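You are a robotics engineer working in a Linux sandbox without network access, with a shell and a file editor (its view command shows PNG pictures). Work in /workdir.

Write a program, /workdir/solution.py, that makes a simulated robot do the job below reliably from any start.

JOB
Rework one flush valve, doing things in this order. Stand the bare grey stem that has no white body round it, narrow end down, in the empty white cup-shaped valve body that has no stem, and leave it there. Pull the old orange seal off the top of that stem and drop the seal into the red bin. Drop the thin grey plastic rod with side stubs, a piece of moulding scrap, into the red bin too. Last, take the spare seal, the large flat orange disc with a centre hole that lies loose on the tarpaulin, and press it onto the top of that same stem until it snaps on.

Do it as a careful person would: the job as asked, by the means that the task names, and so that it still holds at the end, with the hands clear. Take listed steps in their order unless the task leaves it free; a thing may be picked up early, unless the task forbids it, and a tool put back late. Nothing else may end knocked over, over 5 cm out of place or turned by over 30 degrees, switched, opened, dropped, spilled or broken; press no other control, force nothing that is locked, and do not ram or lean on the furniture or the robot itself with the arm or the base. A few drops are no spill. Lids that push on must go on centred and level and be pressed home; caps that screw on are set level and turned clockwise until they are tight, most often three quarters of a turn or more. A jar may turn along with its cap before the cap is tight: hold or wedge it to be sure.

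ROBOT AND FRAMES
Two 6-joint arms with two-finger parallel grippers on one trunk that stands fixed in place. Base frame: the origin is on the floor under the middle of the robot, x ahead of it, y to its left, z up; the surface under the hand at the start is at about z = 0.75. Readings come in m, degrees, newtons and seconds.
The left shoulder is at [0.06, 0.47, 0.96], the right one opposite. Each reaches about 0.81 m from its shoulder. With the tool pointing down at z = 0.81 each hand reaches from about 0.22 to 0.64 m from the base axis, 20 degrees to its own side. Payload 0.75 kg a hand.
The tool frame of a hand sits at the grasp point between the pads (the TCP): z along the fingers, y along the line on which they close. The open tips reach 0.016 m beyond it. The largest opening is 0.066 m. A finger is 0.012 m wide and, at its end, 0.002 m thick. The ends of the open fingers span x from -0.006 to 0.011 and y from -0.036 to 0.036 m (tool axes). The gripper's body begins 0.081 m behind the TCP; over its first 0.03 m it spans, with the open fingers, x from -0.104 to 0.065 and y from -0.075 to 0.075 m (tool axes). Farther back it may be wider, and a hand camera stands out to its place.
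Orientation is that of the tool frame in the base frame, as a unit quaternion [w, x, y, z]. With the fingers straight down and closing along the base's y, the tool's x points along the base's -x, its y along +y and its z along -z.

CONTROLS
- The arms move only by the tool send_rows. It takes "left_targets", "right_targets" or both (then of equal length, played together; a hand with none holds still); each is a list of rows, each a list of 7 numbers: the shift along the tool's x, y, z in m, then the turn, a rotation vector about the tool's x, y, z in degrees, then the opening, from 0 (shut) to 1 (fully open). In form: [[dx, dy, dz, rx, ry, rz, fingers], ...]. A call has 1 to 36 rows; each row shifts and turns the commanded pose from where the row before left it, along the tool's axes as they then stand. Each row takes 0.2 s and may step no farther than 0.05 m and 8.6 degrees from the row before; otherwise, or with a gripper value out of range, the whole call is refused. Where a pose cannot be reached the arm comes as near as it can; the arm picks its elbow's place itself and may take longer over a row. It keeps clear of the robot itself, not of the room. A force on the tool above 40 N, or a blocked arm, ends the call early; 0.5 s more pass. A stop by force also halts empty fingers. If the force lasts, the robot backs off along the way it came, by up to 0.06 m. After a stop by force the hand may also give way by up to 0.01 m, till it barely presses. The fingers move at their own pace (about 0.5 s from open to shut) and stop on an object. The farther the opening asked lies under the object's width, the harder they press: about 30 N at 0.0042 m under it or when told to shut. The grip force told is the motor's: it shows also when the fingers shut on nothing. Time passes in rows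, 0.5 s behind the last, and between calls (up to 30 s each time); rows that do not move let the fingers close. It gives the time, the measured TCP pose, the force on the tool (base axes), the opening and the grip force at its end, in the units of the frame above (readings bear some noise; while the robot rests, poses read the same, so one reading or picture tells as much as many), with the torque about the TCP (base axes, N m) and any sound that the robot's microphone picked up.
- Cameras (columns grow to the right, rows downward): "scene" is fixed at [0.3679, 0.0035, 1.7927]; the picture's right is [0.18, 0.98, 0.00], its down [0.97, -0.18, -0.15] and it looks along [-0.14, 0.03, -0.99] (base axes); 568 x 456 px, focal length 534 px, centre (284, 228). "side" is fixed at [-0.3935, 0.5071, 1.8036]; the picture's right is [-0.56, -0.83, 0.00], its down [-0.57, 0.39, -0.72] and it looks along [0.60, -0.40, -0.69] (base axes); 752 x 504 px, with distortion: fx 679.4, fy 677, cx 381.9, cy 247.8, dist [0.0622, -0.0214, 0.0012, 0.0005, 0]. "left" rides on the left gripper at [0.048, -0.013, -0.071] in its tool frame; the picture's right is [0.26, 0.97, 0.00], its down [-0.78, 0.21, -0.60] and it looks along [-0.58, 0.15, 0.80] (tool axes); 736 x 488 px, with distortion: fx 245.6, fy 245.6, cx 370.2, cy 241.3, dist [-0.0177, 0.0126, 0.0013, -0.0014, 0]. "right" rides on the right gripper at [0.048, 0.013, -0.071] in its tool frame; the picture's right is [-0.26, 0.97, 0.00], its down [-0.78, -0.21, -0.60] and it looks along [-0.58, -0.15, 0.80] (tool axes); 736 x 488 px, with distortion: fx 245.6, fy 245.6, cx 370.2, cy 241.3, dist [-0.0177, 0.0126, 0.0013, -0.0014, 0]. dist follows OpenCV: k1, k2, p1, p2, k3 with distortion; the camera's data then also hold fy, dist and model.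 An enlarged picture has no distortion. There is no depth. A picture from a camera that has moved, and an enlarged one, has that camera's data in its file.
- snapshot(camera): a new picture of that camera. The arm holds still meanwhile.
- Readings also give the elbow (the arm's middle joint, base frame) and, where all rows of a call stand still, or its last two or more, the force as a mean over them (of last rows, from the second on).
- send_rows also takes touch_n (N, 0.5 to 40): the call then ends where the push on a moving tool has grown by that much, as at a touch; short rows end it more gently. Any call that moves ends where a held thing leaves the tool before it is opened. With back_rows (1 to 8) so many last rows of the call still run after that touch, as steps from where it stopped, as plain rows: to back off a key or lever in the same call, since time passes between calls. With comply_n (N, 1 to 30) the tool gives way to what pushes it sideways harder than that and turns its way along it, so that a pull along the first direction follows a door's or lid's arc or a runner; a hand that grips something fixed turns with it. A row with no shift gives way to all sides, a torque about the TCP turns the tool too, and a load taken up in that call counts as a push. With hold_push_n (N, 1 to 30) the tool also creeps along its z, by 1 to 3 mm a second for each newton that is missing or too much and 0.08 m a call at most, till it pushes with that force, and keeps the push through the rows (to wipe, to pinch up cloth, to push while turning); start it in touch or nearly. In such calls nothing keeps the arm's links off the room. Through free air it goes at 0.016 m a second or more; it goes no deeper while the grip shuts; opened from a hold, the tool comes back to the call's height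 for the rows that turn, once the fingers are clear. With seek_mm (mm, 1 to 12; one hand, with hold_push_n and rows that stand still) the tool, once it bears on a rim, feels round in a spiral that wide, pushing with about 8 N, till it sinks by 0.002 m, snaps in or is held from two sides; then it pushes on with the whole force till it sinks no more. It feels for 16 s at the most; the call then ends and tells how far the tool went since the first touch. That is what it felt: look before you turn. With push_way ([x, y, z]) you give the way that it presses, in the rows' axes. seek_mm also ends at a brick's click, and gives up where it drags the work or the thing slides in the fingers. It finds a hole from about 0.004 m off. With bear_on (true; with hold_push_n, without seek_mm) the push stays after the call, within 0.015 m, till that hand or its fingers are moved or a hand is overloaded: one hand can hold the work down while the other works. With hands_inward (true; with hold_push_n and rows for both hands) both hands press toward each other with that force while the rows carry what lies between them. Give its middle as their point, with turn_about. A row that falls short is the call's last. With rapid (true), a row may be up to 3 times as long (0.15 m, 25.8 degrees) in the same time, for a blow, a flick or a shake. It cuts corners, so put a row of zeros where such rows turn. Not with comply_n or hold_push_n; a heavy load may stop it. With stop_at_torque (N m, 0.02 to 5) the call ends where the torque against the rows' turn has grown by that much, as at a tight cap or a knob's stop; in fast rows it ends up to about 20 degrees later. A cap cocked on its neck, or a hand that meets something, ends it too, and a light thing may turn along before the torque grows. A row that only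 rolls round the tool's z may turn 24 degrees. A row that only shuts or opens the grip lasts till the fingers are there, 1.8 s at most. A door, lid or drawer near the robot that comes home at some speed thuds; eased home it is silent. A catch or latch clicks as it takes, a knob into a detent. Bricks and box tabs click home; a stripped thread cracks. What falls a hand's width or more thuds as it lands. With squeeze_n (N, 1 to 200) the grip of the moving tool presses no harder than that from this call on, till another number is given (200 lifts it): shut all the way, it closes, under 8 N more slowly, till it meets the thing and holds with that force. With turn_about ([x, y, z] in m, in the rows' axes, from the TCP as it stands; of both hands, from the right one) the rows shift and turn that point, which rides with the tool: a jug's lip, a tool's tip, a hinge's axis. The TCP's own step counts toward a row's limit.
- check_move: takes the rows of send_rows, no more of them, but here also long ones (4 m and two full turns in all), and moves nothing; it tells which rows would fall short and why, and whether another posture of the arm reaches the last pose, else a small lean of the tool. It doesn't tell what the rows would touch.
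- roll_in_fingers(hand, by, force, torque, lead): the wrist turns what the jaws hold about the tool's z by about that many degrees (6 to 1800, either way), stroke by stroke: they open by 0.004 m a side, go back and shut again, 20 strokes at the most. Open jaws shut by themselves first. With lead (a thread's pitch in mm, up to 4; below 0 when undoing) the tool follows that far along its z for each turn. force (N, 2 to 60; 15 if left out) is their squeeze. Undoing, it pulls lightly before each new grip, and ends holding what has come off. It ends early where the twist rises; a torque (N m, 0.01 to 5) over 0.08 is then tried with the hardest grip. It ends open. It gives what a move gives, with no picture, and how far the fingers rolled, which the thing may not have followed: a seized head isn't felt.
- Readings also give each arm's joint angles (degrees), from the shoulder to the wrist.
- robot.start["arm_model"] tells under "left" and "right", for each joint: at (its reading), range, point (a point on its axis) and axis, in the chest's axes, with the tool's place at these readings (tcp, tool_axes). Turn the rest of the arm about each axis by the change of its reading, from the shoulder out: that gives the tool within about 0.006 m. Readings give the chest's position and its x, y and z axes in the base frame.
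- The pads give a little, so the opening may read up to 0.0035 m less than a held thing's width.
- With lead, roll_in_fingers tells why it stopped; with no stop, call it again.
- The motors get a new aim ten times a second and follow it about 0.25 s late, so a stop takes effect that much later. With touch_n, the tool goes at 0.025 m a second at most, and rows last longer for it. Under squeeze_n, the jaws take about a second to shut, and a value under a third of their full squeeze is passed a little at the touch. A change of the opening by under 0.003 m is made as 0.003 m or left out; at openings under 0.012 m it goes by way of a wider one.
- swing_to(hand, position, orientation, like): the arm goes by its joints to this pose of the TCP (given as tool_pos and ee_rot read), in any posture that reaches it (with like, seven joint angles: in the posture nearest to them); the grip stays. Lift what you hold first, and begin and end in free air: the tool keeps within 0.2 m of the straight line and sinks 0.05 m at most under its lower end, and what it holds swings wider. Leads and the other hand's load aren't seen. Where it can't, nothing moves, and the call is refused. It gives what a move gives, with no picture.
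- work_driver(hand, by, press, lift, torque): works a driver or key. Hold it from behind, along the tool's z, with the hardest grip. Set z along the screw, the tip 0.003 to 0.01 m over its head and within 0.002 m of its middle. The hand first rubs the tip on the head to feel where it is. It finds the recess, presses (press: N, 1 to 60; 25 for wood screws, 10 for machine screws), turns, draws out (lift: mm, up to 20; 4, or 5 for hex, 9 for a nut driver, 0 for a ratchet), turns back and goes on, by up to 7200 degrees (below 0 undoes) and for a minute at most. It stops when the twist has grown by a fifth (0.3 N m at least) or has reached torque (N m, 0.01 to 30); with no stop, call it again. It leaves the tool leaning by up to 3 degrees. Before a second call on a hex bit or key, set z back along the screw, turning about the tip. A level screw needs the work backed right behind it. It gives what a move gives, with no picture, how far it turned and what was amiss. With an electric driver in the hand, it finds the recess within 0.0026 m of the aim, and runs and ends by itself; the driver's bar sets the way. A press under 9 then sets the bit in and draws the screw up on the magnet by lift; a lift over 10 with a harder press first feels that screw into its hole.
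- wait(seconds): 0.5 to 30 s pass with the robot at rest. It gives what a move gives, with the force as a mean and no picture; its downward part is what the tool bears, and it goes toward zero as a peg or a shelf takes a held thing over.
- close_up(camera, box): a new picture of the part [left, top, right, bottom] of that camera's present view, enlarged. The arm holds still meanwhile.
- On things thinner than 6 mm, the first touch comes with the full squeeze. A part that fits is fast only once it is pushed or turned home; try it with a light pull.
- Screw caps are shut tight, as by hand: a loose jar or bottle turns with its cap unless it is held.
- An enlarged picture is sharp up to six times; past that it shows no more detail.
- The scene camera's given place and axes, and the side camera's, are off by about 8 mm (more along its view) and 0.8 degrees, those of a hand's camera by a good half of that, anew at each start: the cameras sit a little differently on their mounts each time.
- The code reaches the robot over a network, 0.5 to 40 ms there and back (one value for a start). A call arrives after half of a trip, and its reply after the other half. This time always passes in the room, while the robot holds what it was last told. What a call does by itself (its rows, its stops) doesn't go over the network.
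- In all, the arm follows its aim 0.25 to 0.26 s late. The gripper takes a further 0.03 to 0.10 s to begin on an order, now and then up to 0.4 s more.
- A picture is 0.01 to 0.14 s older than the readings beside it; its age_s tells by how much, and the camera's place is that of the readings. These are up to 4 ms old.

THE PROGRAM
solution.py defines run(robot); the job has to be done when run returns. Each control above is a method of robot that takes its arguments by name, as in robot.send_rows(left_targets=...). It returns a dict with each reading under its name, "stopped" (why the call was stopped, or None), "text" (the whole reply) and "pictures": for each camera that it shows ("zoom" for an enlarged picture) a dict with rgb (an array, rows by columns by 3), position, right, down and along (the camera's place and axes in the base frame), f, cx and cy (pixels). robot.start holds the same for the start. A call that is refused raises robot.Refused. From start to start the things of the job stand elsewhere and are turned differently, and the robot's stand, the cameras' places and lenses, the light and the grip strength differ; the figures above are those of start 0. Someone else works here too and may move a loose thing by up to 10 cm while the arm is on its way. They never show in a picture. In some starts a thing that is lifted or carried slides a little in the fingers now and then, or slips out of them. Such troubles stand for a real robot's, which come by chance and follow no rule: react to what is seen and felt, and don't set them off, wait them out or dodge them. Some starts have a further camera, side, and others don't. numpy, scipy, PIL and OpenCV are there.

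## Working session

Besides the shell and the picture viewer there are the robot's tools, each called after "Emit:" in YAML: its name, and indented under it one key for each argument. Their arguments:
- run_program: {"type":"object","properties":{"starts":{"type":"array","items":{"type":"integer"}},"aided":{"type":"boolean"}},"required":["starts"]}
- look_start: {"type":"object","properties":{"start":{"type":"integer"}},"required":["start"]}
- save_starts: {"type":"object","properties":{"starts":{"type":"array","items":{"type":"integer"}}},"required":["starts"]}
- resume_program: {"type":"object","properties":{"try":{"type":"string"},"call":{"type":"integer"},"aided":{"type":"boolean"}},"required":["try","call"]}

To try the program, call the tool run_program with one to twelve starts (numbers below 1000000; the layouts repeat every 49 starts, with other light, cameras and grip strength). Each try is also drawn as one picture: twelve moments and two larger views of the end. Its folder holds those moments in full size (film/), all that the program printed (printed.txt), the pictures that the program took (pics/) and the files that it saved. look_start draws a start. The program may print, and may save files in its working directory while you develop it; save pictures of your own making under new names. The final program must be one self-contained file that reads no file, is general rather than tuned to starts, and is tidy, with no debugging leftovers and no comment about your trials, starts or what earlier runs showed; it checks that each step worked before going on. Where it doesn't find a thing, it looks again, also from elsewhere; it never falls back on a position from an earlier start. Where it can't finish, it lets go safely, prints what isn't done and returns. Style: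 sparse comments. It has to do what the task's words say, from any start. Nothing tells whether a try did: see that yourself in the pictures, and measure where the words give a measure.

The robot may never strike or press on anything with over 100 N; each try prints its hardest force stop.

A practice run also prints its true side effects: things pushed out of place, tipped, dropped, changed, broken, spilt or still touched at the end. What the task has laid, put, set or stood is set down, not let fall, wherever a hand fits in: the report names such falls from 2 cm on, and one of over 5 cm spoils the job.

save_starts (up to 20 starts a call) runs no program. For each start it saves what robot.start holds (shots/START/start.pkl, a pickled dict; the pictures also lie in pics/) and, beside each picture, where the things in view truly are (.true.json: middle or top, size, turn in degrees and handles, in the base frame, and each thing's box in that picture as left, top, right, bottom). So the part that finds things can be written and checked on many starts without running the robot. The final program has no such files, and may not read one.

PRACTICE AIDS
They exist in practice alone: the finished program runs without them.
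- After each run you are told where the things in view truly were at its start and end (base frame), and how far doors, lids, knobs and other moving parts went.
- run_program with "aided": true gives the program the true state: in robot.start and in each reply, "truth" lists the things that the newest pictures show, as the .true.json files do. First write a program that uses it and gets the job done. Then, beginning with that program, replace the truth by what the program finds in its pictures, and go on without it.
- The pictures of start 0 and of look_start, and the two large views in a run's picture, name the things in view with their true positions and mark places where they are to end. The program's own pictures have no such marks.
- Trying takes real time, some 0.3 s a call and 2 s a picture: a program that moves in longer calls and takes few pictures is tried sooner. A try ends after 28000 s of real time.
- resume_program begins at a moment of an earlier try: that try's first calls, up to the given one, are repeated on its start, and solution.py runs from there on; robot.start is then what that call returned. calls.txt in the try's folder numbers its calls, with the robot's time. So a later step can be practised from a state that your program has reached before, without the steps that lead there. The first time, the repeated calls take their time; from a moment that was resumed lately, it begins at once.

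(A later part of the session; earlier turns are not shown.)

```bash
cd /workdir && cat src/e_job.py
```

```text
# ---------------------------------------------------------------- the job

CARRY_HEIGHT = TABLE + 0.385
SEAL_OVER_RIM = SEAL.height - CUP.height
FLOAT_UNDER_SEAL = 0.056
PEG_OVER_FLANGE = SEAL.height - FLANGE.height + SEAL_THICKNESS / 2
RESTING_OVER_PEG = 0.0015 + SEAL_THICKNESS / 2
TRIES = 5


class Job:
    """The steps. Each can be begun again from wherever a trouble has left things."""

    def __init__(self, robot):
        self.link = Link(robot)
        self.left, self.right = Hand(self.link, "left"), Hand(self.link, "right")
        self.cameras = [name for name in ("scene", "side") if name in robot.start["pictures"]]
        self.seen, self.taken, self.troubles = {}, set(), 0
        self.valve = self.home = None
        self.load = self.held = self.grasp = None
        self.snapped = False

    # -- getting about

    def rise(self, hand, height=CLEAR_HEIGHT):
        """Go up to a clear height, drawing the arm in where it is too stretched for that."""
        if hand.place[2] < height - 0.02:
            place = hand.place * FLAT + height * UP
            while hand.stretch(place, hand.axes) > STRETCH:
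                place = place - 0.01 * bearing(hand.heading(place))
            hand.move(place + 0.01 * UP)

    def park(self, hand):
        heading = -0.15 * np.sign(hand.shoulder[1])
        place = hand.shoulder * FLAT + 0.25 * bearing(heading) + (CARRY_HEIGHT + 0.01) * UP
        if norm(hand.aim - place) > 0.001:
            self.rise(hand)
            axes = self.carrying_axes(heading) if hand is self.left and self.load == "stem" else tool(heading, 5)
            hand.move(place, axes, step=0.04)

    def pitch_for(self, point, least=10):
        hand = self.left
        for pitch in range(least, 55, 5):
            axes = tool(hand.heading(point), pitch)
            if max(hand.stretch(point + 0.02 * UP - back * axes[:, 2], axes) for back in (0, 0.07)) < STRETCH:
                break
        return pitch

    def enter(self, height):
        hand, grasp = self.left, self.grasp
        self.rise(hand)
        hand.move(grasp.entry + 0.01 * UP, grasp.axes)
        low = grasp.place + 0.03 * UP
        share = np.clip((height - 0.03) / (grasp.entry[2] - low[2]), 0, 1)
        hand.track(low + share * (grasp.entry - low), grasp.axes, np.clip(1.5 * grasp.clearance, 0.02, 0.04), 0.005)

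    def leave(self):
        hand, grasp = self.left, self.grasp
        hand.ease()
        hand.track(hand.place + 0.03 * UP, grasp.axes, 0.008, 0.01)
        hand.track(grasp.entry, grasp.axes, np.clip(1.5 * grasp.clearance, 0.02, 0.04), 0.015)

    # -- finding things

    def find(self, name, view):
        if name == "bin":
            return find_bin(view)
        if name in ("stem", "bare stem", "cup"):
            return first(find_round(view, {"stem": SEAL, "bare stem": FLANGE, "cup": CUP}[name]))
        if name == "sprue":
            things, radius = [rod for rod in find_rods(view) if rod.rank > 0.4], 0.012
        else:
            things, radius = find_round(view, SPARE), 0.035
            things += find_round(view, SEAL) if "old seal" in self.taken else []
        for thing in things:
            thing.red = red_round(view, thing.centre, radius) * (thing.centre[2] < TABLE + 0.02)
            thing.binned = thing.red > 0.7
        binned = [thing for thing in things if thing.binned and name in self.taken - {"spare"}]
        loose = [thing for thing in things if thing.red < (0.25 if name == "sprue" else 0.7)]
        if name != "sprue" and "spare" in self.seen:
            loose.sort(key=lambda disc: norm(disc.centre - self.seen["spare"].centre))
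        return first(binned + (loose[1:] if name == "old seal" else loose))

    def views(self, roam):
        """Views of the bench; after repeated troubles the later viewpoints come first."""
        hand, points = self.left, list(self.cameras)
        if roam and not self.load:
            points += [np.array([x, y, 1.17]) for x, y in ((0.36, 0.22), (0.28, 0.1), (0.46, 0.36), (0.22, 0.36))]
        skip = max(0, self.troubles - 1) % len(points) if roam else 0
        for point in points[skip:] + points[:skip]:
            if isinstance(point, str):
                self.park(hand)
                yield View(self.link.snapshot(point))
            else:
                self.rise(hand)
                hand.move(point, tool(hand.heading(point), 12), step=0.04)
                yield hand.look()

    def glance(self, *names, roam=False):
        """The named things as the fixed cameras show them (None if not); roaming adds the hand's."""
        things = dict.fromkeys(names)
        for view in self.views(roam):
            for name in names:
                things[name] = things[name] or self.find(name, view)
                if things[name]:
                    self.seen[name] = things[name]
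            if all(things.values()):
                break
        return list(things.values())

    def survey(self, *names):
        return [need(thing, f"the {name} can't be found")
                for name, thing in zip(names, self.glance(*names, roam=True))]

    def hover(self, part, guess, axes=None):
        """Look for the stem's top from just above it."""
        hand = self.left
        axes = tool(hand.heading(guess), self.pitch_for(guess, 5)) if axes is None else axes
        self.rise(hand)
        hand.move(guess - 0.07 * axes[:, 2] + (0.02 + SEAL.height - part.height) * UP, axes)
        return hand.locate(part, guess, 0.045)

    def seated(self, part):
        """The stem's top, if the stem is seen to stand at full depth in the cup."""
        rise = (part.height - CUP.height) * UP
        top = self.hover(part, self.valve + rise)
        if not top:
            top = self.hover(part, self.survey("stem" if part is SEAL else "bare stem")[0].centre)
        rim = top and self.left.locate(CUP, top.centre - rise, 0.012, 0.3, tilt="known")
        if rim and norm(top.centre - rise - rim.centre) < 0.02:
            self.valve = top.centre - rise
            return top
        return None

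    def valve_top(self, part):
        return need(self.seated(part), "the stem does not stand in the cup").centre

    # -- holding by a rim

    def note_held(self, centre, axis=UP):
        hand = self.left
        self.held = SimpleNamespace(offset=hand.axes.T @ (centre - hand.place), axis=hand.axes.T @ axis)

    def held_seal(self, span=0.012):
        """Look at the seal in the left hand and note how it lies in the fingers."""
        hand, held = self.left, self.held
        need(hand.holding and hand.gap > 0.045, "the seal has left the fingers")
        found = need(hand.locate(SEAL, hand.place + hand.axes @ held.offset, span, 0.5, hand.axes @ held.axis, "free"),
                     "the seal is not seen in the fingers")
        self.note_held(found.centre, found.axis)
        return found

    def level_pose(self, centre, axes):
        """The tool pose, nearest to these axes, that holds the seal level at this centre."""
        axes = tilt_to(axes @ self.held.axis).T @ axes
        return centre - axes @ self.held.offset, axes

    def carrying_axes(self, heading):
        return self.level_pose(UP, tool(heading, degrees_between(self.held.axis, -UP)))[1]

    def grip_top(self, part, guess, axes):
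        """Take the standing stem by the rim of its seal or flange."""
        hand = self.left
        hand.opening = 1
        found = need(self.hover(part, guess, axes), "the stem is not where it was")
        for back, slack in ((0.05, 0.002), (0.027, 0.0012)):
            hand.track(found.centre - axes @ (PAD + [0, 0, back]), axes, 0.015, slack)
            found = need(hand.locate(part, found.centre, 0.012), "the stem has moved")
        hand.track(found.centre - axes @ PAD, axes, 0.006, 0.001 + 0.001 * UP)
        hand.fingers(0)
        self.note_held(found.centre)
        self.grasp = SimpleNamespace(place=hand.place, axes=axes, entry=hand.place + 0.05 * UP, clearance=0)
        need(0.05 < hand.gap < 0.061, "the stem is not in the fingers")
        return found.centre

    def let_go_top(self, part):
        """Open and draw back, keeping the rim midway between the fingers lest one of them lift it."""
        hand = self.left
        hand.ease()
        self.load = None
        hand.fingers(1)
        axes, floor = hand.axes, np.inf
        rim = hand.place + axes @ self.held.offset
        for _ in range(12):
            found = hand.locate(part, rim, 0.012, 0.35, tilt="known")
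            if not found:
                break
            rim, floor = found.centre, min(floor, found.centre[2])
            _, aside, depth = axes.T @ (rim - hand.place)
            lifted = rim[2] - floor
            if depth > 0.012 and lifted < 0.002:
                break
            advance = lifted + 0.002 if lifted > 0.002 else -0.008 * (abs(aside) < 0.0012)
            hand.track(hand.place + axes @ [0, aside, advance], axes, 0.005, 0.0008 + 0.001 * UP)
        hand.track(hand.place - 0.025 * axes[:, 2] + 0.01 * UP, axes, 0.008, 0.006)

    # -- the stem

    def stand_stem(self):
        if self.load:
            cup, = self.survey("cup")
            rim = self.look_at_cup(cup.centre)
        elif self.valve is not None and self.seated(SEAL):
            return
        else:
            rim = self.lift_stem()
        self.insert(rim)
        self.valve = rim
        self.let_go_top(SEAL)
        self.valve_top(SEAL)

    def lift_stem(self):
        """Lift the stem clear of everything; returns the cup's rim."""
        hand = self.left
        stem, cup = (thing.centre for thing in self.survey("stem", "cup"))
        heading = hand.heading(stem)
        for pitch in range(self.pitch_for(stem + 0.015 * bearing(heading)), 60, 5):
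            lifted = stem * FLAT + CARRY_HEIGHT * UP
            while hand.stretch(lifted, tool(heading, pitch)) > STRETCH:
                lifted = lifted - 0.01 * bearing(heading)
            passes = off_segment(cup, stem, lifted) > min(0.085, norm((cup - stem) * FLAT) - 0.005)
            if passes and hand.stretch(cup * FLAT + CARRY_HEIGHT * UP, tool(hand.heading(cup), pitch)) < STRETCH:
                break
        rim, lean = self.look_at_cup(cup, pitch), hand.lean
        self.grip_top(SEAL, stem, tool(heading, pitch))
        self.load = "stem"
        self.grasp.entry = lifted
        hand.move(hand.place + 0.035 * UP, step=0.01)
        hand.move(lifted, step=0.02)
        again = self.look_at_cup(rim)
        if norm(again - rim) > 0.02:
            return again
        hand.lean = lean
        return rim

    def look_at_cup(self, guess, pitch=None):
        """The cup's rim, seen from above it or, with the stem in the hand, from beside it."""
        hand = self.left
        heading = hand.heading(guess)
        if self.load:
            axes = self.carrying_axes(heading)
            above = guess * FLAT + CARRY_HEIGHT * UP + 0.09 * bearing(heading + np.pi / 2)
        else:
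            axes, above = tool(heading, pitch), guess * FLAT + CLEAR_HEIGHT * UP
        corners = guess + box_points((-0.045, 0.045), (-0.045, 0.045), (-0.11, 0))
        for back in np.arange(0, 0.25, 0.02):
            place = above - back * bearing(heading)
            view = hand.view(hand.picture, place, axes)
            if view.inside(view.project(corners)).all():
                break
        hand.move(place, axes, step=0.02 if self.load else 0.03)
        rim = need(hand.locate(CUP, guess, 0.04, 0.5), "the cup is not where it was").centre
        if not self.load:
            hand.track(place + (rim - guess) * FLAT, axes, 0.03, 0.006)
            rim = need(hand.locate(CUP, rim, 0.012, 0.5), "the cup has moved").centre
        return rim

    def insert(self, rim):
        hand = self.left
        axes, seat = self.carrying_axes(hand.heading(rim)), rim + SEAL_OVER_RIM * UP
        hand.move(seat * FLAT + CARRY_HEIGHT * UP, axes, step=0.02)
        gripped = self.held.axis
        self.held_seal()
        if degrees_between(gripped, self.held.axis) < 3:
            self.held.axis = gripped
        place, axes = self.level_pose(seat, axes)
        hand.track(place + 0.14 * UP, axes, 0.015, 0.0015 + 0.005 * UP)
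        hand.track(place + 0.04 * UP, axes, 0.015, 0.0015 + 0.005 * UP)
        free = hand.bear_down(place, axes, 6)
        for k in range(24):
            if hand.place[2] < place[2] + 0.005:
                break
            wobble = (0.002 + 0.0004 * k) * bearing(k * np.pi / 3)
            hand.nudge((place + wobble - hand.place) * FLAT - 0.002 * UP * (hand.force[2] < free + 10))
        need(hand.place[2] < place[2] + 0.005, "the stem does not go home in the cup")

    # -- the old seal

    def slide_valve(self, part, top, spot):
        """Lead the cup along the table by the stem that stands in it."""
        hand = self.left
        axes = tool(hand.heading((top + spot) / 2), max(self.pitch_for(top), self.pitch_for(spot)))
        shift = (spot - self.grip_top(part, top, axes)) * FLAT
        hand.track(hand.place + 0.003 * UP, axes, slack=0.002 - 0.001 * UP)
        hand.track(hand.place + shift, axes, 0.005, 0.002)
        self.valve = self.valve + shift
        hand.bear_down(hand.place - 0.003 * UP, axes, 3)
        self.let_go_top(part)
        return self.valve_top(part)

    def hold_float(self, top):
        hand = self.right
        heading = hand.heading(top)

        def pose(back):
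            axes = tool(hand.heading(top), 82)
            return (top - FLOAT_UNDER_SEAL * UP - axes @ PAD
                    - back * (bearing(hand.heading(top)) - 0.3 * UP)), axes

        hand.move(top - 0.3 * bearing(heading) + 0.1 * UP, tool(heading, 35), step=0.04)
        hand.swing(*pose(0.15))
        hand.move(*pose(0.11))
        for back, span in ((0.075, 0.06), (0.05, 0.02), (0.038, 0.012)):
            found = need(hand.locate(SEAL_FROM_BELOW, top, span, 0.35), "the right hand can't see the stem")
            need(abs((found.centre - top) @ hand.axes[:, 2]) < 0.006 + span / 3, "the stem is not where it was")
            top = found.centre
            hand.track(*pose(back), 0.012, 0.0015 + 0.006 * UP)
        hand.track(*pose(0.004), 0.007, 0.002 + 0.006 * UP)
        hand.fingers(0)
        need(0.047 < hand.gap < 0.056, "the right hand has missed the float")

    def withdraw_right(self):
        hand = self.right
        if degrees_between(hand.axes[:, 2], -UP) > 60:
            back = -bearing(hand.heading(hand.place))
            hand.ease()
            hand.fingers(1)
            height = hand.place[2]
            for _ in range(6):
                hand.nudge(0.01 * back + np.clip(height + 0.004 - hand.place[2], 0, 0.012) * UP)
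            hand.move(hand.aim + 0.07 * back + 0.06 * UP)
            heading = hand.heading(hand.place)
            hand.swing(hand.shoulder * FLAT + 0.42 * bearing(heading) + 1.1 * UP, tool(heading, 30))
        self.park(hand)

    def pull_seal(self):
        """The right hand holds the stem down while the left one pulls."""
        if "old seal" in self.taken:
            return
        left, right = self.left, self.right
        reject_bin, = self.survey("bin")
        spare, rod = self.glance("spare", "sprue")
        loose = [(spare.centre, 0.03)] if spare else []
        loose += [(rod.centre + s * rod.axis, 0.005) for s in np.linspace(-0.05, 0.05, 5)] if rod else []
        top = self.valve_top(SEAL)
        spot = work_spot(Room(reject_bin, top), left, right, loose)
        if norm(spot - top) > 0.015:
            self.home = top if self.home is None else self.home
            top = self.slide_valve(SEAL, top, spot)
        self.hold_float(top)
        self.grip_top(SEAL, top, tool(left.heading(top), self.pitch_for(top)))
        self.link.heard, seal_start, float_start = "", left.place[2], right.place[2]
        try:
            right.nudge(-0.03 * UP)
            for _ in range(40):
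                if "pop" in self.link.heard or left.place[2] - seal_start > 0.008:
                    break
                left.nudge(0.003 * UP)
                if right.place[2] > float_start + 0.001 and norm(right.force) < 34:
                    right.nudge(-0.006 * UP)
        finally:
            if "pop" in self.link.heard:
                self.load = "old seal"
                self.taken.add(self.load)
        need(self.load, "the old seal does not come off")
        left.track(left.place + 0.03 * UP, left.axes, 0.01, 0.01)
        self.rise(left, CLEAR_HEIGHT + 0.03)
        self.withdraw_right()

    def slide_home(self):
        top = self.valve_top(FLANGE)
        if self.home is not None and norm((top - self.home) * FLAT) > 0.018:
            top = self.slide_valve(FLANGE, top, self.home * FLAT + top[2] * UP)
            need(norm((top - self.home) * FLAT) < 0.03, "the valve is not back in its place")

    # -- the bin

    def drop_in_bin(self):
        hand, reject_bin = self.left, self.seen["bin"]
        towards = unit((hand.shoulder - reject_bin.centre) * FLAT)
        target = reject_bin.centre + 0.035 * towards + (BIN_SIZE[2] + 0.055) * UP
        for pitch in range(25, 60, 5):
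            axes = tool(hand.heading(target), pitch)
            place = target - axes @ self.held.offset * FLAT
            if hand.stretch(place, axes) < STRETCH:
                break
        entry = place * FLAT + (CLEAR_HEIGHT + 0.02) * UP
        while hand.stretch(entry, axes) > STRETCH:
            entry = entry + 0.01 * towards
        self.rise(hand, CLEAR_HEIGHT + 0.02)
        hand.move(entry, axes)
        hand.move(place + 0.008 * UP)
        need(not bin_has_moved(View(self.link.snapshot("scene")), reject_bin), "the bin has moved")
        need(hand.holding, "the fingers are empty")
        self.load = None
        hand.fingers(1)
        hand.move(entry + 0.02 * UP)

    def scrap(self, name, take):
        self.survey("bin")
        if not self.load:
            piece, = self.survey(name)
            if piece.binned:
                return
            take(name, piece)
        self.drop_in_bin()
        piece = self.find(name, first(self.views(roam=False)))
        need(not piece or piece.binned, f"the {name} has missed the bin")

    def bin_seal(self):
        self.scrap("old seal", self.take_seal)

    def bin_sprue(self):
        self.scrap("sprue", self.take_sprue)

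    # -- flat things

    def pinch(self, name, place, centre):
        """Set the fingertips on the table, shut them on the thing between them and lift it out."""
        hand = self.left
        hand.bear_down(place, self.grasp.axes, 5)
        hand.ease(0)
        hand.fingers(0)
        self.grasp.place = hand.place
        self.note_held(centre)
        if hand.holding:
            self.load = name
            self.taken.add(name)
        self.leave()
        need(hand.holding, f"the {name} is not in the fingers")

    def locate_sprue(self, rod, span):
        hand = self.left
        view = hand.zoom(rod.centre, 0.06 + span)
        found = need(first(find_rods(view, around(rod.centre, 0.06 + span), rod.centre[2], 0.06)),
                     "the sprue is not where it was")
        found.axis = found.axis * np.sign(found.axis @ rod.axis)
        if found.length > 0.088:
            found.centre = view.place + (found.centre - view.place) * SPRUE_LENGTH / found.length
        else:
            found.centre = found.centre + found.axis * ((rod.centre - found.centre) @ found.axis)
        need(norm(found.centre - rod.centre) < span and degrees_between(found.axis, rod.axis) < 10,
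             "the sprue has moved")
        return found

    def take_sprue(self, name, guess):
        hand = self.left
        stem, = self.glance("bare stem")
        place = guess.centre * FLAT + CLEAR_HEIGHT * UP
        while hand.stretch(place, tool(hand.heading(place), 0)) > STRETCH:
            place = place - 0.01 * bearing(hand.heading(place))
        hand.move(place, tool(hand.heading(place), 0))
        rod = self.locate_sprue(guess, 0.045)
        shift = rod.centre - guess.centre
        room = Room(self.seen["bin"], stem.centre if stem else self.valve - shift, shift)
        self.grasp = grasp = room.choose(hand, rod_grasps(rod, room))
        need(grasp.clearance > 0, "there is no room to take the sprue")
        hand.opening = grasp.gap / FULL_GAP
        self.enter(0.08)
        for height, span in ((0.035, 0.025), (0.018, 0.012)):
            rod = self.locate_sprue(rod, span)
            place = rod.centre + grasp.along - SPRUE_RADIUS * UP + grasp.offset
            hand.track(place + height * UP, grasp.axes, 0.012, 0.002 + 0.003 * UP)
        self.pinch(name, place, rod.centre)

    def take_seal(self, name, disc):
        """Take a loose seal from the table, or from the stem's top if it has fallen there."""
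        hand, centre = self.left, disc.centre
        if centre[2] > TABLE + CUP.height:
            self.grip_top(SEAL, centre, tool(hand.heading(centre), self.pitch_for(centre)))
            self.load = name
            self.leave()
            return
        stem, = self.glance("bare stem")
        room = Room(self.seen["bin"], stem.centre if stem else self.valve)
        self.grasp = grasp = room.choose(hand, disc_grasps(hand, centre))
        need(grasp.clearance > 0, f"there is no room to take the {name}")
        hand.opening = 1
        self.enter(0.12)
        for height, span, slack in ((0.06, 0.045, 0.003), (0.03, 0.015, 0.002), (0.016, 0.01, 0.001)):
            centre = need(hand.locate(SPARE, centre, span), f"the {name} is not where it was").centre
            place = centre - SPARE.height * UP + grasp.offset
            hand.track(place + height * UP, grasp.axes, 0.012, slack + 0.003 * UP)
        self.pinch(name, place, centre)

    # -- the spare seal

    def approach_peg(self, flange):
        """Look at the bare stem past the held seal, first from the side and then from close by."""
        hand = self.left
        heading = hand.heading(flange)
        ahead, aside, axes = bearing(heading), bearing(heading + np.pi / 2), tool(heading, 0)
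        self.rise(hand, CLEAR_HEIGHT + 0.02)
        self.held_seal()
        hand.move(*self.level_pose(flange + 0.095 * UP + 0.07 * aside, axes))
        flange = need(hand.locate(FLANGE, flange, 0.04, 0.5), "the stem is not where it was").centre
        self.held_seal()
        for shift, tilt in ((0.05 * UP + 0.025 * ahead + 0.06 * aside, "level"), (0.042 * UP + 0.04 * ahead, "known")):
            hand.track(*self.level_pose(flange + shift, axes), 0.02, 0.003)
            flange = need(hand.locate(FLANGE, flange, 0.012, 0.5, tilt=tilt), "the stem has moved").centre
        self.valve = flange - (FLANGE.height - CUP.height) * UP
        return flange + PEG_OVER_FLANGE * UP

    def press_on(self, peg):
        """Land the seal's hole on the peg, looking through the hole, and press only once it is centred."""
        hand = self.left
        axes = tool(hand.heading(peg), 0)
        for attempt in range(12):
            for gap in (0.006, 0.003)[attempt > 0:]:
                hand.track(*self.level_pose(peg + (RESTING_OVER_PEG + gap) * UP, axes), 0.012, 0.0006 + 0.0006 * UP)
                seal = self.held_seal(0.003)
                peg = need(find_peg(seal, peg[2]), "the peg is not seen under the seal").centre
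            place, axes = self.level_pose(peg + RESTING_OVER_PEG * UP, axes)
            free = hand.bear_down(place, axes, 3, until="snap")
            seal = self.held_seal(0.003)
            if attempt == 0 or seal.centre[2] - RESTING_OVER_PEG > peg[2]:
                peg[2] = seal.centre[2] - RESTING_OVER_PEG
            under = find_peg(seal, peg[2])
            if not under or norm((under.centre - seal.centre) * FLAT) < 0.0009:
                hand.push(free + 27, "snap")
            hand.ease()
            if "snap" in self.link.heard:
                return
        raise Trouble("the spare seal does not snap on")

    def fit_spare(self):
        if not self.snapped:
            if not self.load:
                self.take_seal("spare", *self.survey("spare"))
            stem, = self.glance("bare stem")
            flange = self.valve + (FLANGE.height - CUP.height) * UP
            peg = self.approach_peg(stem.centre if stem and norm(stem.centre - flange) > 0.035 else flange)
            self.link.heard = ""
            try:
                self.press_on(peg)
            finally:
                if "snap" in self.link.heard:
                    self.snapped, self.load = True, None
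            self.let_go_top(SEAL)
        self.valve_top(SEAL)

    # -- beginning, troubles and the end

    def prepare(self):
        for hand in (self.right, self.left):
            hand.calibrate()
            self.park(hand)
            if hand.mount.fit < 0.8:
                hand.calibrate()

    def recover(self):
        """Get both hands clear; what the left one carries stays in it."""
        hand = self.left
        if not hand.holding or (self.load != "sprue" and hand.gap < 0.045):
            self.load = None
        hand.ease()
        if hand.holding and not self.load and hand.place[2] > TABLE + CUP.height:
            self.let_go_top(FLANGE if "old seal" in self.taken and not self.snapped else SEAL)
        if self.load == "stem":
            hand.track(hand.place * FLAT + CARRY_HEIGHT * UP, hand.axes, 0.015, 0.02)
        elif hand.place[2] < TABLE + SEAL.height:
            if not self.load and hand.holding:
                hand.fingers(1)
            if hand.place[2] < TABLE + FLANGE.height - 0.02 and norm((hand.place - self.grasp.place) * FLAT) < 0.17:
                self.leave()
            else:
                hand.track(hand.place + 0.05 * UP, hand.axes, 0.01, 0.01)
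        self.rise(hand)
        if not self.load:
            hand.fingers(1)
        self.withdraw_right()

    def finish(self):
        """Put back whatever is still in the hand and park."""
        hand = self.left
        if self.load:
            self.enter(0.03)
            hand.bear_down(self.grasp.place, self.grasp.axes, 4)
            if self.grasp.place[2] > TABLE + CUP.height:
                self.let_go_top(SEAL)
            else:
                hand.ease(0)
                self.load = None
                hand.fingers(self.grasp.gap / FULL_GAP)
                self.leave()
        self.park(hand)

    def attempt(self, step, troubled=False):
        for self.troubles in range(TRIES):
            try:
                if troubled or self.troubles:
                    self.recover()
                step()
                return True
            except Trouble as trouble:
                print(f"Trouble: {trouble}.")
        return False


def run(robot):
    job = Job(robot)
    steps = [("getting ready", job.prepare),
             ("standing the stem in its body", job.stand_stem),
             ("pulling the old seal off", job.pull_seal),
             ("dropping the old seal into the bin", job.bin_seal),
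             ("sliding the valve back to its place", job.slide_home),
             ("dropping the sprue into the bin", job.bin_sprue),
             ("pressing the spare seal on", job.fit_spare)]
    while steps and job.attempt(steps[0][1]):
        steps.pop(0)
    left_over = [name for name, _ in steps]
    if not job.attempt(job.finish, troubled=bool(steps)):
        left_over.append("taking the hands away")
    print("Not done: " + "; ".join(left_over) + "." if left_over else "Done.")
```

```bash
cd /workdir && cat src/b_vision.py
```

```text
# ---------------------------------------------------------------- seeing

def blur(image, sigma):
    return cv2.GaussianBlur(image, (0, 0), sigma)


def sample(image, uv):
    return map_coordinates(image, [uv[..., 1], uv[..., 0]], order=1, mode="nearest")


def peaks(score, count, spacing):
    score = score.copy()
    for _ in range(count):
        i, j = np.unravel_index(score.argmax(), score.shape)
        yield i, j, score[i, j]
        score[max(0, i - spacing):i + spacing, max(0, j - spacing):j + spacing] = -9


def edges(image, uv, normal, reach):
    """The steepest rise along each normal, to a fraction of a pixel, and its height."""
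    offsets = np.arange(-reach, reach + 0.1, 0.25)
    line = uv[:, None] + offsets[None, :, None] * normal[:, None]
    rise = sample(image, line + normal[:, None]) - sample(image, line - normal[:, None])
    best = rise.argmax(1)
    i, j = np.arange(len(best)), np.clip(best, 2, len(offsets) - 3)
    a, b, c = rise[i, j - 2], rise[i, j], rise[i, j + 2]
    shift = offsets[j] + 0.5 * np.clip((a - c) / np.minimum(2 * (a - 2 * b + c), -1e-9), -1, 1)
    return uv + shift[:, None] * normal, b * (j == best)


class View:
    """A picture with the pose of its camera."""

    def __init__(self, picture, axes=None, place=None):
        self.rgb = picture["rgb"]
        self.size = np.array(self.rgb.shape[1::-1])
        given = np.column_stack([picture["right"], picture["down"], picture["along"]])
        self.axes = given if axes is None else axes
        self.place = np.array(picture["position"], float) if place is None else place
        self.focal = np.array([picture["f"], picture.get("fy", picture["f"])])
        self.middle = np.array([picture["cx"], picture["cy"]])
        self.dist = picture.get("dist")

    def pixels(self, rays):
        xy = rays[..., :2] / np.maximum(rays[..., 2:], 1e-3)
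        if self.dist is not None:
            k1, k2, p1, p2, k3 = self.dist
            x, y = xy[..., 0], xy[..., 1]
            r = np.minimum(x * x + y * y, 4)
            xy = np.stack([x * k + 2 * p1 * x * y + p2 * (r + 2 * x * x),
                           y * k + p1 * (r + 2 * y * y) + 2 * p2 * x * y], -1)
        return xy * self.focal + self.middle

    def project(self, points):
        return self.pixels((np.asarray(points) - self.place) @ self.axes)

    def inside(self, uv, margin=0):
        return ((uv > margin) & (uv < self.size - 1 - margin)).all(-1)

    def scale(self, point):
        return self.focal[0] / max((point - self.place) @ self.axes[:, 2], 0.03)

    def paint(self, name):
        r, g, b = cv2.split(self.rgb.astype("f4"))
        if name == "pale":
            return np.minimum(np.minimum(r, g), b) / 255
        amount = {"red": r - g, "orange": np.minimum(r - b, 4 * (g - b)),
                  "crimson": r - g - 2 * np.maximum(g - b - 0.05 * r, 0)}[name]
        return np.clip(amount / (r + 40), 0, 1)

    def plan(self, image, z, area, cell):
        """The image laid flat on the plane at height z: values, where seen, and the points."""
        (x0, y0), (x1, y1) = area
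        x, y = np.meshgrid(np.arange(x0, x1, cell), np.arange(y0, y1, cell), indexing="ij")
        points = np.stack([x, y, np.full_like(x, z)], -1)
        uv = self.project(points)
        smooth = blur(image, np.clip(0.4 * cell * self.scale(points.mean((0, 1))), 0.3, 3))
        return sample(smooth, uv), self.inside(uv), points


def around(point, radius):
    return point[:2] - radius, point[:2] + radius


def circle(radius, count):
    a = np.linspace(0, 2 * np.pi, count, endpoint=False)
    return radius * np.c_[np.cos(a), np.sin(a), 0 * a]


def red_round(view, centre, radius):
    """The share of a level circle that shows red, as it does round a thing in the bin."""
    return np.mean(sample(view.paint("red"), view.project(centre + circle(radius, 36))) > 0.25)


def silhouette(view, part, centre, axis, count=120):
    """Points on a round part's outline, in its own frame, and their outward normals in the view."""
    points = np.concatenate([circle(radius, 180) + z * UP for radius, z in part.outline])
    uv = view.project(points @ tilt_to(axis).T + centre)
    hull = cv2.convexHull(uv.astype("f4"), returnPoints=False)[:, 0]
    hull = np.r_[hull, hull[0]]
    sides = np.diff(uv[hull], axis=0)
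    lengths = np.linalg.norm(sides, axis=1) + 1e-9
    bridging = abs(np.diff(hull // 180)) > 1
    ends = np.cumsum(lengths * ~bridging)
    along = (np.arange(count) + 0.5) / count * ends[-1]
    i = np.searchsorted(ends, along)
    w = ((ends[i] - along) / lengths[i])[:, None]
    return (points[hull[i]] * w + points[hull[i + 1]] * (1 - w),
            np.c_[sides[i, 1], -sides[i, 0]] / lengths[i, None])


def fit_round(view, image, part, centre, axis=UP, rigid=0):
    """Centre and axis of a round part from its outline; fit is the share of the outline found.

    The axis is kept as given for the first rigid of the five passes."""
    base, state = tilt_to(axis), np.r_[centre, 0, 0]

    def place(points, s):
        return view.project(points @ tilt_to(unit(base @ [s[3], s[4], 1])).T + s[:3])

    widest = np.clip(0.004 * view.scale(centre), 3, 14)
    for k, reach in enumerate([*np.geomspace(widest, 2.5, 4), 2.5]):
        points, out = silhouette(view, part, state[:3], unit(base @ [state[3], state[4], 1]))
        found, rise = edges(image, place(points, state), -out, reach)
        ok = (rise > 0.04) & view.inside(found, 3)
        if ok.sum() < 25:
            return None
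        free = np.array([1, 1, 1, k >= rigid, k >= rigid])
        result = least_squares(
            lambda s: np.r_[((place(points[ok], s * free) - found[ok]) * out[ok]).sum(1), s[3:] * 3],
            state, x_scale=[1e-3] * 3 + [0.02] * 2, loss="cauchy", f_scale=max(0.5, reach / 6),
            max_nfev=25)
        state = result.x * free
    return SimpleNamespace(centre=state[:3], axis=unit(base @ [state[3], state[4], 1]),
                           fit=(abs(result.fun[:-2]) < 1).sum() / len(points))


def locate_round(view, part, guess, span, axis=UP, rigid=3):
    """The round part within span of a guess, whatever its height."""
    image = view.paint(part.paint)
    distance, radius = norm(guess - view.place), part.outline[1][0]
    ray = unit(guess - view.place)
    across = unit(np.cross(view.axes[:, 1], ray))
    steps = np.arange(-span, span + 1e-9, radius / 10)
    depths = min(0.18 * distance, span) * np.linspace(-1, 1, 7)
    shifts = np.stack(np.meshgrid(steps, steps, depths), -1)
    shifts = shifts.reshape(-1, 3) @ np.array([across, np.cross(ray, across), ray])
    points, out = silhouette(view, part, guess, axis, 32)
    width = max(1.5, 0.1 * radius * view.scale(guess))
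    soft = blur(image, width / 2)
    uv = view.project((points @ tilt_to(axis).T + guess)[None] + shifts[:, None])
    step = np.clip(sample(soft, uv - width * out) - sample(soft, uv + width * out), -0.2, 0.2)
    score = (step * view.inside(uv)).mean(1).reshape(-1, len(depths))
    starts = shifts.reshape(-1, len(depths), 3)[score.argmax(0), np.arange(len(depths))]
    starts, sharp, fits = starts[np.argsort(-score.max(0))], blur(image, 1), []
    for shift in (*starts, 0):
        found = fit_round(view, sharp, part, guess + shift, axis, rigid)
        if found and norm(found.centre - guess) < 1.5 * span + 0.005:
            fits.append(found)
            if found.fit > 0.8:
                break
    return max(fits, key=lambda found: found.fit, default=None)


def find_round(view, part):
    """All such parts that stand upright at their proper height on the bench, the best first."""
    cell, radius, image = 0.002, part.outline[1][0], view.paint(part.paint)
    flat, seen, points = view.plan(image, TABLE + part.height, BENCH, cell)
    slope = np.gradient(blur(flat, 1))
    size = np.hypot(*slope) + 0.02
    x, y = np.mgrid[-26:27, -26:27] * cell
    r = np.hypot(x, y) + 1e-9
    ring = np.exp(-0.5 * ((r - radius) / cell) ** 2)
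    score = sum(cv2.filter2D((g * seen / size).astype("f4"), -1, -ring * k / r / ring.sum(),
                             borderType=cv2.BORDER_CONSTANT) for g, k in zip(slope, (x, y)))
    parts, sharp = [], blur(image, 0.8)
    for i, j, value in peaks(score, 8, 12):
        fits = [fit_round(view, sharp, part, points[i, j], rigid=k) for k in (5, 2) if value > 0.2]
        fits = [f for f in fits if f and f.fit > 0.6 and degrees_between(f.axis, UP) < 12]
        if not fits:
            continue
        found = max(fits, key=lambda f: f.fit)
        ray = found.centre - view.place
        if abs(found.centre[2] - points[i, j, 2]) > 0.02 + 0.05 * norm(ray):
            continue
        if part.paint == "orange" and np.median(sample(image, view.project(found.centre + circle(0.013, 24)))) < 0.3:
            continue
        found.centre = view.place + ray * (points[i, j, 2] - view.place[2]) / ray[2]
        found.rank = found.fit + value
        if found.rank > 1.15 and all(norm(found.centre - other.centre) > 0.015 for other in parts):
            parts.append(found)
    return sorted(parts, key=lambda found: -found.rank)


def find_peg(seal, z):
    """The peg's rim at height z, as seen through the hole of the seal above it."""
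    view, out = seal.view, circle(1, 72)
    image = np.log(blur(view.paint("pale"), 0.8) + 0.05)

    def support(centres):
        rays = centres[:, None] + PEG_RADIUS * out - view.place
        seen = True
        for face in (-0.5, 0.5):
            hole = seal.centre + face * SEAL_THICKNESS * seal.axis - view.place
            through = rays * (hole @ seal.axis / (rays @ seal.axis))[..., None]
            seen = seen & (np.linalg.norm(through - hole, axis=-1) < PEG_RADIUS - 0.0003)
        inner, outer = (sample(image, view.project(view.place + rays + d * out)) for d in (-0.00025, 0.00025))
        return (np.tanh((inner - outer) / 0.5) * seen).sum(1)

    best = seal.centre * FLAT + z * UP
    for span, step in ((0.008, 0.00025), (0.0005, 0.00005)):
        x, y = np.mgrid[-span:span + 1e-9:step, -span:span + 1e-9:step].reshape(2, -1)
        centres = best + np.c_[x, y, 0 * x]
        score = support(centres)
        best = centres[score.argmax()]
    return SimpleNamespace(centre=best) if score.max() > 8 else None


def find_rods(view, area=BENCH, z=TABLE + SPRUE_RADIUS, shortest=0.085):
    """Thin pale rods on the plane at height z, the best first: centre, direction and seen length."""
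    cell = 0.001
    flat, seen, points = view.plan(view.paint("pale"), z, area, cell)
    ridge = cv2.morphologyEx(np.log(flat + 0.04), cv2.MORPH_TOPHAT,
                             cv2.getStructuringElement(cv2.MORPH_ELLIPSE, (17, 17)))
    rods, red = [], view.paint("red")
    for level in (0.3, 0.4, 0.5, 0.65, 0.8):
        count, labels, stats, _ = cv2.connectedComponentsWithStats(((ridge > level) & seen).astype("u1"))
        for k in range(1, count):
            if not 150 < stats[k, cv2.CC_STAT_AREA] < 1100:
                continue
            blob = labels == k
            middle = points[blob].mean(0)
            along, across, _ = np.linalg.svd(points[blob] - middle, full_matrices=False)[2]
            s, t = (points[blob] - middle) @ along, (points[blob] - middle) @ across
            length = np.ptp(s)
            if not shortest < length < 0.116 or t.std() > 0.0032:
                continue
            centre = middle + along * (s.max() + s.min()) / 2
            line = centre + np.linspace(-0.4, 0.4, 20)[:, None] * length * along
            on, left, right = (sample(flat, ((line + d * across)[:, :2] - area[0])[:, ::-1] / cell)
                               for d in (0, 0.009, -0.009))
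            contrast = np.percentile(np.log((on + 0.04) / (np.maximum(left, right) + 0.04)), 25)
            rank = contrast - 10 * abs(length - SPRUE_LENGTH) - abs(contrast / 2 - level) / 4
            grey = np.median(sample(red, view.project(line))) < 0.12
            if grey and np.median(on) > 0.25 and contrast > 0.3 and rank > 0:
                rods.append(SimpleNamespace(centre=centre, axis=along, length=length, rank=rank))
    return sorted(rods, key=lambda rod: -rod.rank)


def bin_corners(centre, yaw, margin=0):
    shape = [(x * w, y * w, z) for x, y in product((-0.5, 0.5), repeat=2) for z, w in ((0, 0.94), (1, 0.99))]
    return (shape * (BIN_SIZE + 2 * margin * FLAT)) @ turn(yaw * UP).T + [centre[0], centre[1], TABLE]


def bin_shadow(view, centre, yaw, margin=0):
    mask = np.zeros(view.rgb.shape[:2], "u1")
    corners = view.project(bin_corners(centre, yaw, margin)).astype("i4")
    return cv2.fillConvexPoly(mask, cv2.convexHull(corners), 1) > 0


def bin_colour(view):
    return cv2.morphologyEx((view.paint("crimson") > 0.3).astype("u1"), cv2.MORPH_OPEN, np.ones((3, 3)))


def bin_has_moved(view, known):
    """Whether red shows outside the bin's known place; an arm over the bin does not mislead this."""
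    near, far = (bin_shadow(view, known.centre, known.yaw, margin) for margin in (0.02, 0.08))
    return bin_colour(view)[far & ~near].sum() > 0.001 * view.scale(known.centre) ** 2


def find_bin(view):
    red = bin_colour(view)
    flat, seen, points = view.plan(red.astype("f4"), TABLE + 0.06, BENCH, 0.005)
    share = cv2.boxFilter((flat * seen).astype("f4"), -1, (41, 41), borderType=cv2.BORDER_CONSTANT)
    i, j, value = next(peaks(share, 1, 1))
    if value < 0.4:
        return None
    count, labels, stats, _ = cv2.connectedComponentsWithStats(red)
    parts = [k for k in np.unique(labels[bin_shadow(view, points[i, j], 0)])
             if k and stats[k, cv2.CC_STAT_AREA] > 60]
    outline = cv2.convexHull(np.argwhere(np.isin(labels, parts))[:, ::-1].astype("f4"))[:, 0]
    ways = circle(1, 72)[:, :2].T
    extent = (outline @ ways).max(0)
    whole = view.inside(outline[(outline @ ways).argmax(0)], 2)

    def misfit(s):
        return ((view.project(bin_corners(s, s[2])) @ ways).max(0) - extent)[whole]

    tolerance = 0.004 * view.scale(points[i, j])
    result = min((least_squares(misfit, [*points[i, j, :2], yaw], x_scale=[0.01, 0.01, 0.1],
                                loss="cauchy", f_scale=tolerance) for yaw in np.arange(4) * np.pi / 4),
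                 key=lambda r: r.cost)
    fit = (abs(result.fun) < 2 * tolerance).sum() / len(whole)
    return SimpleNamespace(centre=np.r_[result.x[:2], TABLE], yaw=result.x[2], fit=fit) if fit > 0.5 else None


def fingertip_outline(gap):
    points, tangents = [], []
    for side in (-1, 1):
        y = side * gap / 2
        corners = np.array([[0.0130, y + side * 0.01065, -0.006], [0.0084, y + side * 0.0013, 0.016],
                            [0.0084, y, 0.016], [-0.0018, y, 0.016],
                            [-0.0091, y + side * 0.00195, -0.006]])
        for a, b, count in ((0, 1, 14), (2, 3, 10), (3, 4, 14)):
            for w in np.linspace(0.12, 0.88, count):
                points.append(corners[a] * (1 - w) + corners[b] * w)
                tangents.append(side * unit(corners[b] - corners[a]))
    return np.array(points), np.array(tangents)


def fit_mount(views, gaps):
    """A hand camera's true pose in the tool frame, from where it sees the fingertips."""
    shots = []
    for view, gap in zip(views, gaps):
        points, tangents = fingertip_outline(gap)
        way = view.project(points + 1e-4 * tangents) - view.project(points)
        normals = np.c_[-way[:, 1], way[:, 0]] / np.linalg.norm(way, axis=1)[:, None]
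        shots.append((view, (points - view.place) @ view.axes, normals,
                      np.log(view.rgb.max(2).astype("f4") + 12)))
    shifts = np.mgrid[-14:14.1:0.8, -12:12.1:0.8, -26:26:2].reshape(3, -1).T / 1000
    score = 0
    for view, rays, normals, image in shots:
        uv, soft = view.pixels(rays[None, ::2] - shifts[:, None]), blur(image, 2.5)
        step = sample(soft, uv + 4 * normals[::2]) - sample(soft, uv - 4 * normals[::2])
        score = score + np.clip(step, -0.3, 0.3).mean(1)
    error = np.r_[shifts[score.argmax()], 0, 0, 0]
    spread = np.array([0.006, 0.006, 0.012, 0.009, 0.009, 0.009])

    def place(view, rays, e):
        return view.pixels((rays - e[:3]) @ turn(e[3:]))

    for reach in (10, 6, 3):
        found = [edges(blur(image, 1), place(view, rays, error), normals, reach)
                 for view, rays, normals, image in shots]
        result = least_squares(
            lambda e: np.concatenate([((place(view, rays, e) - uv) * normals).sum(1)[rise > 0.1]
                                      for (view, rays, normals, _), (uv, rise) in zip(shots, found)]
                                     + [e / spread]),
            error, x_scale=1e-3, loss="soft_l1", f_scale=0.7)
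        error = result.x
    view = views[0]
    return SimpleNamespace(axes=view.axes @ turn(error[3:]), place=view.place + view.axes @ error[:3],
                           fit=(abs(result.fun[:-6]) < 1).sum() / sum(len(shot[1]) for shot in shots))
```

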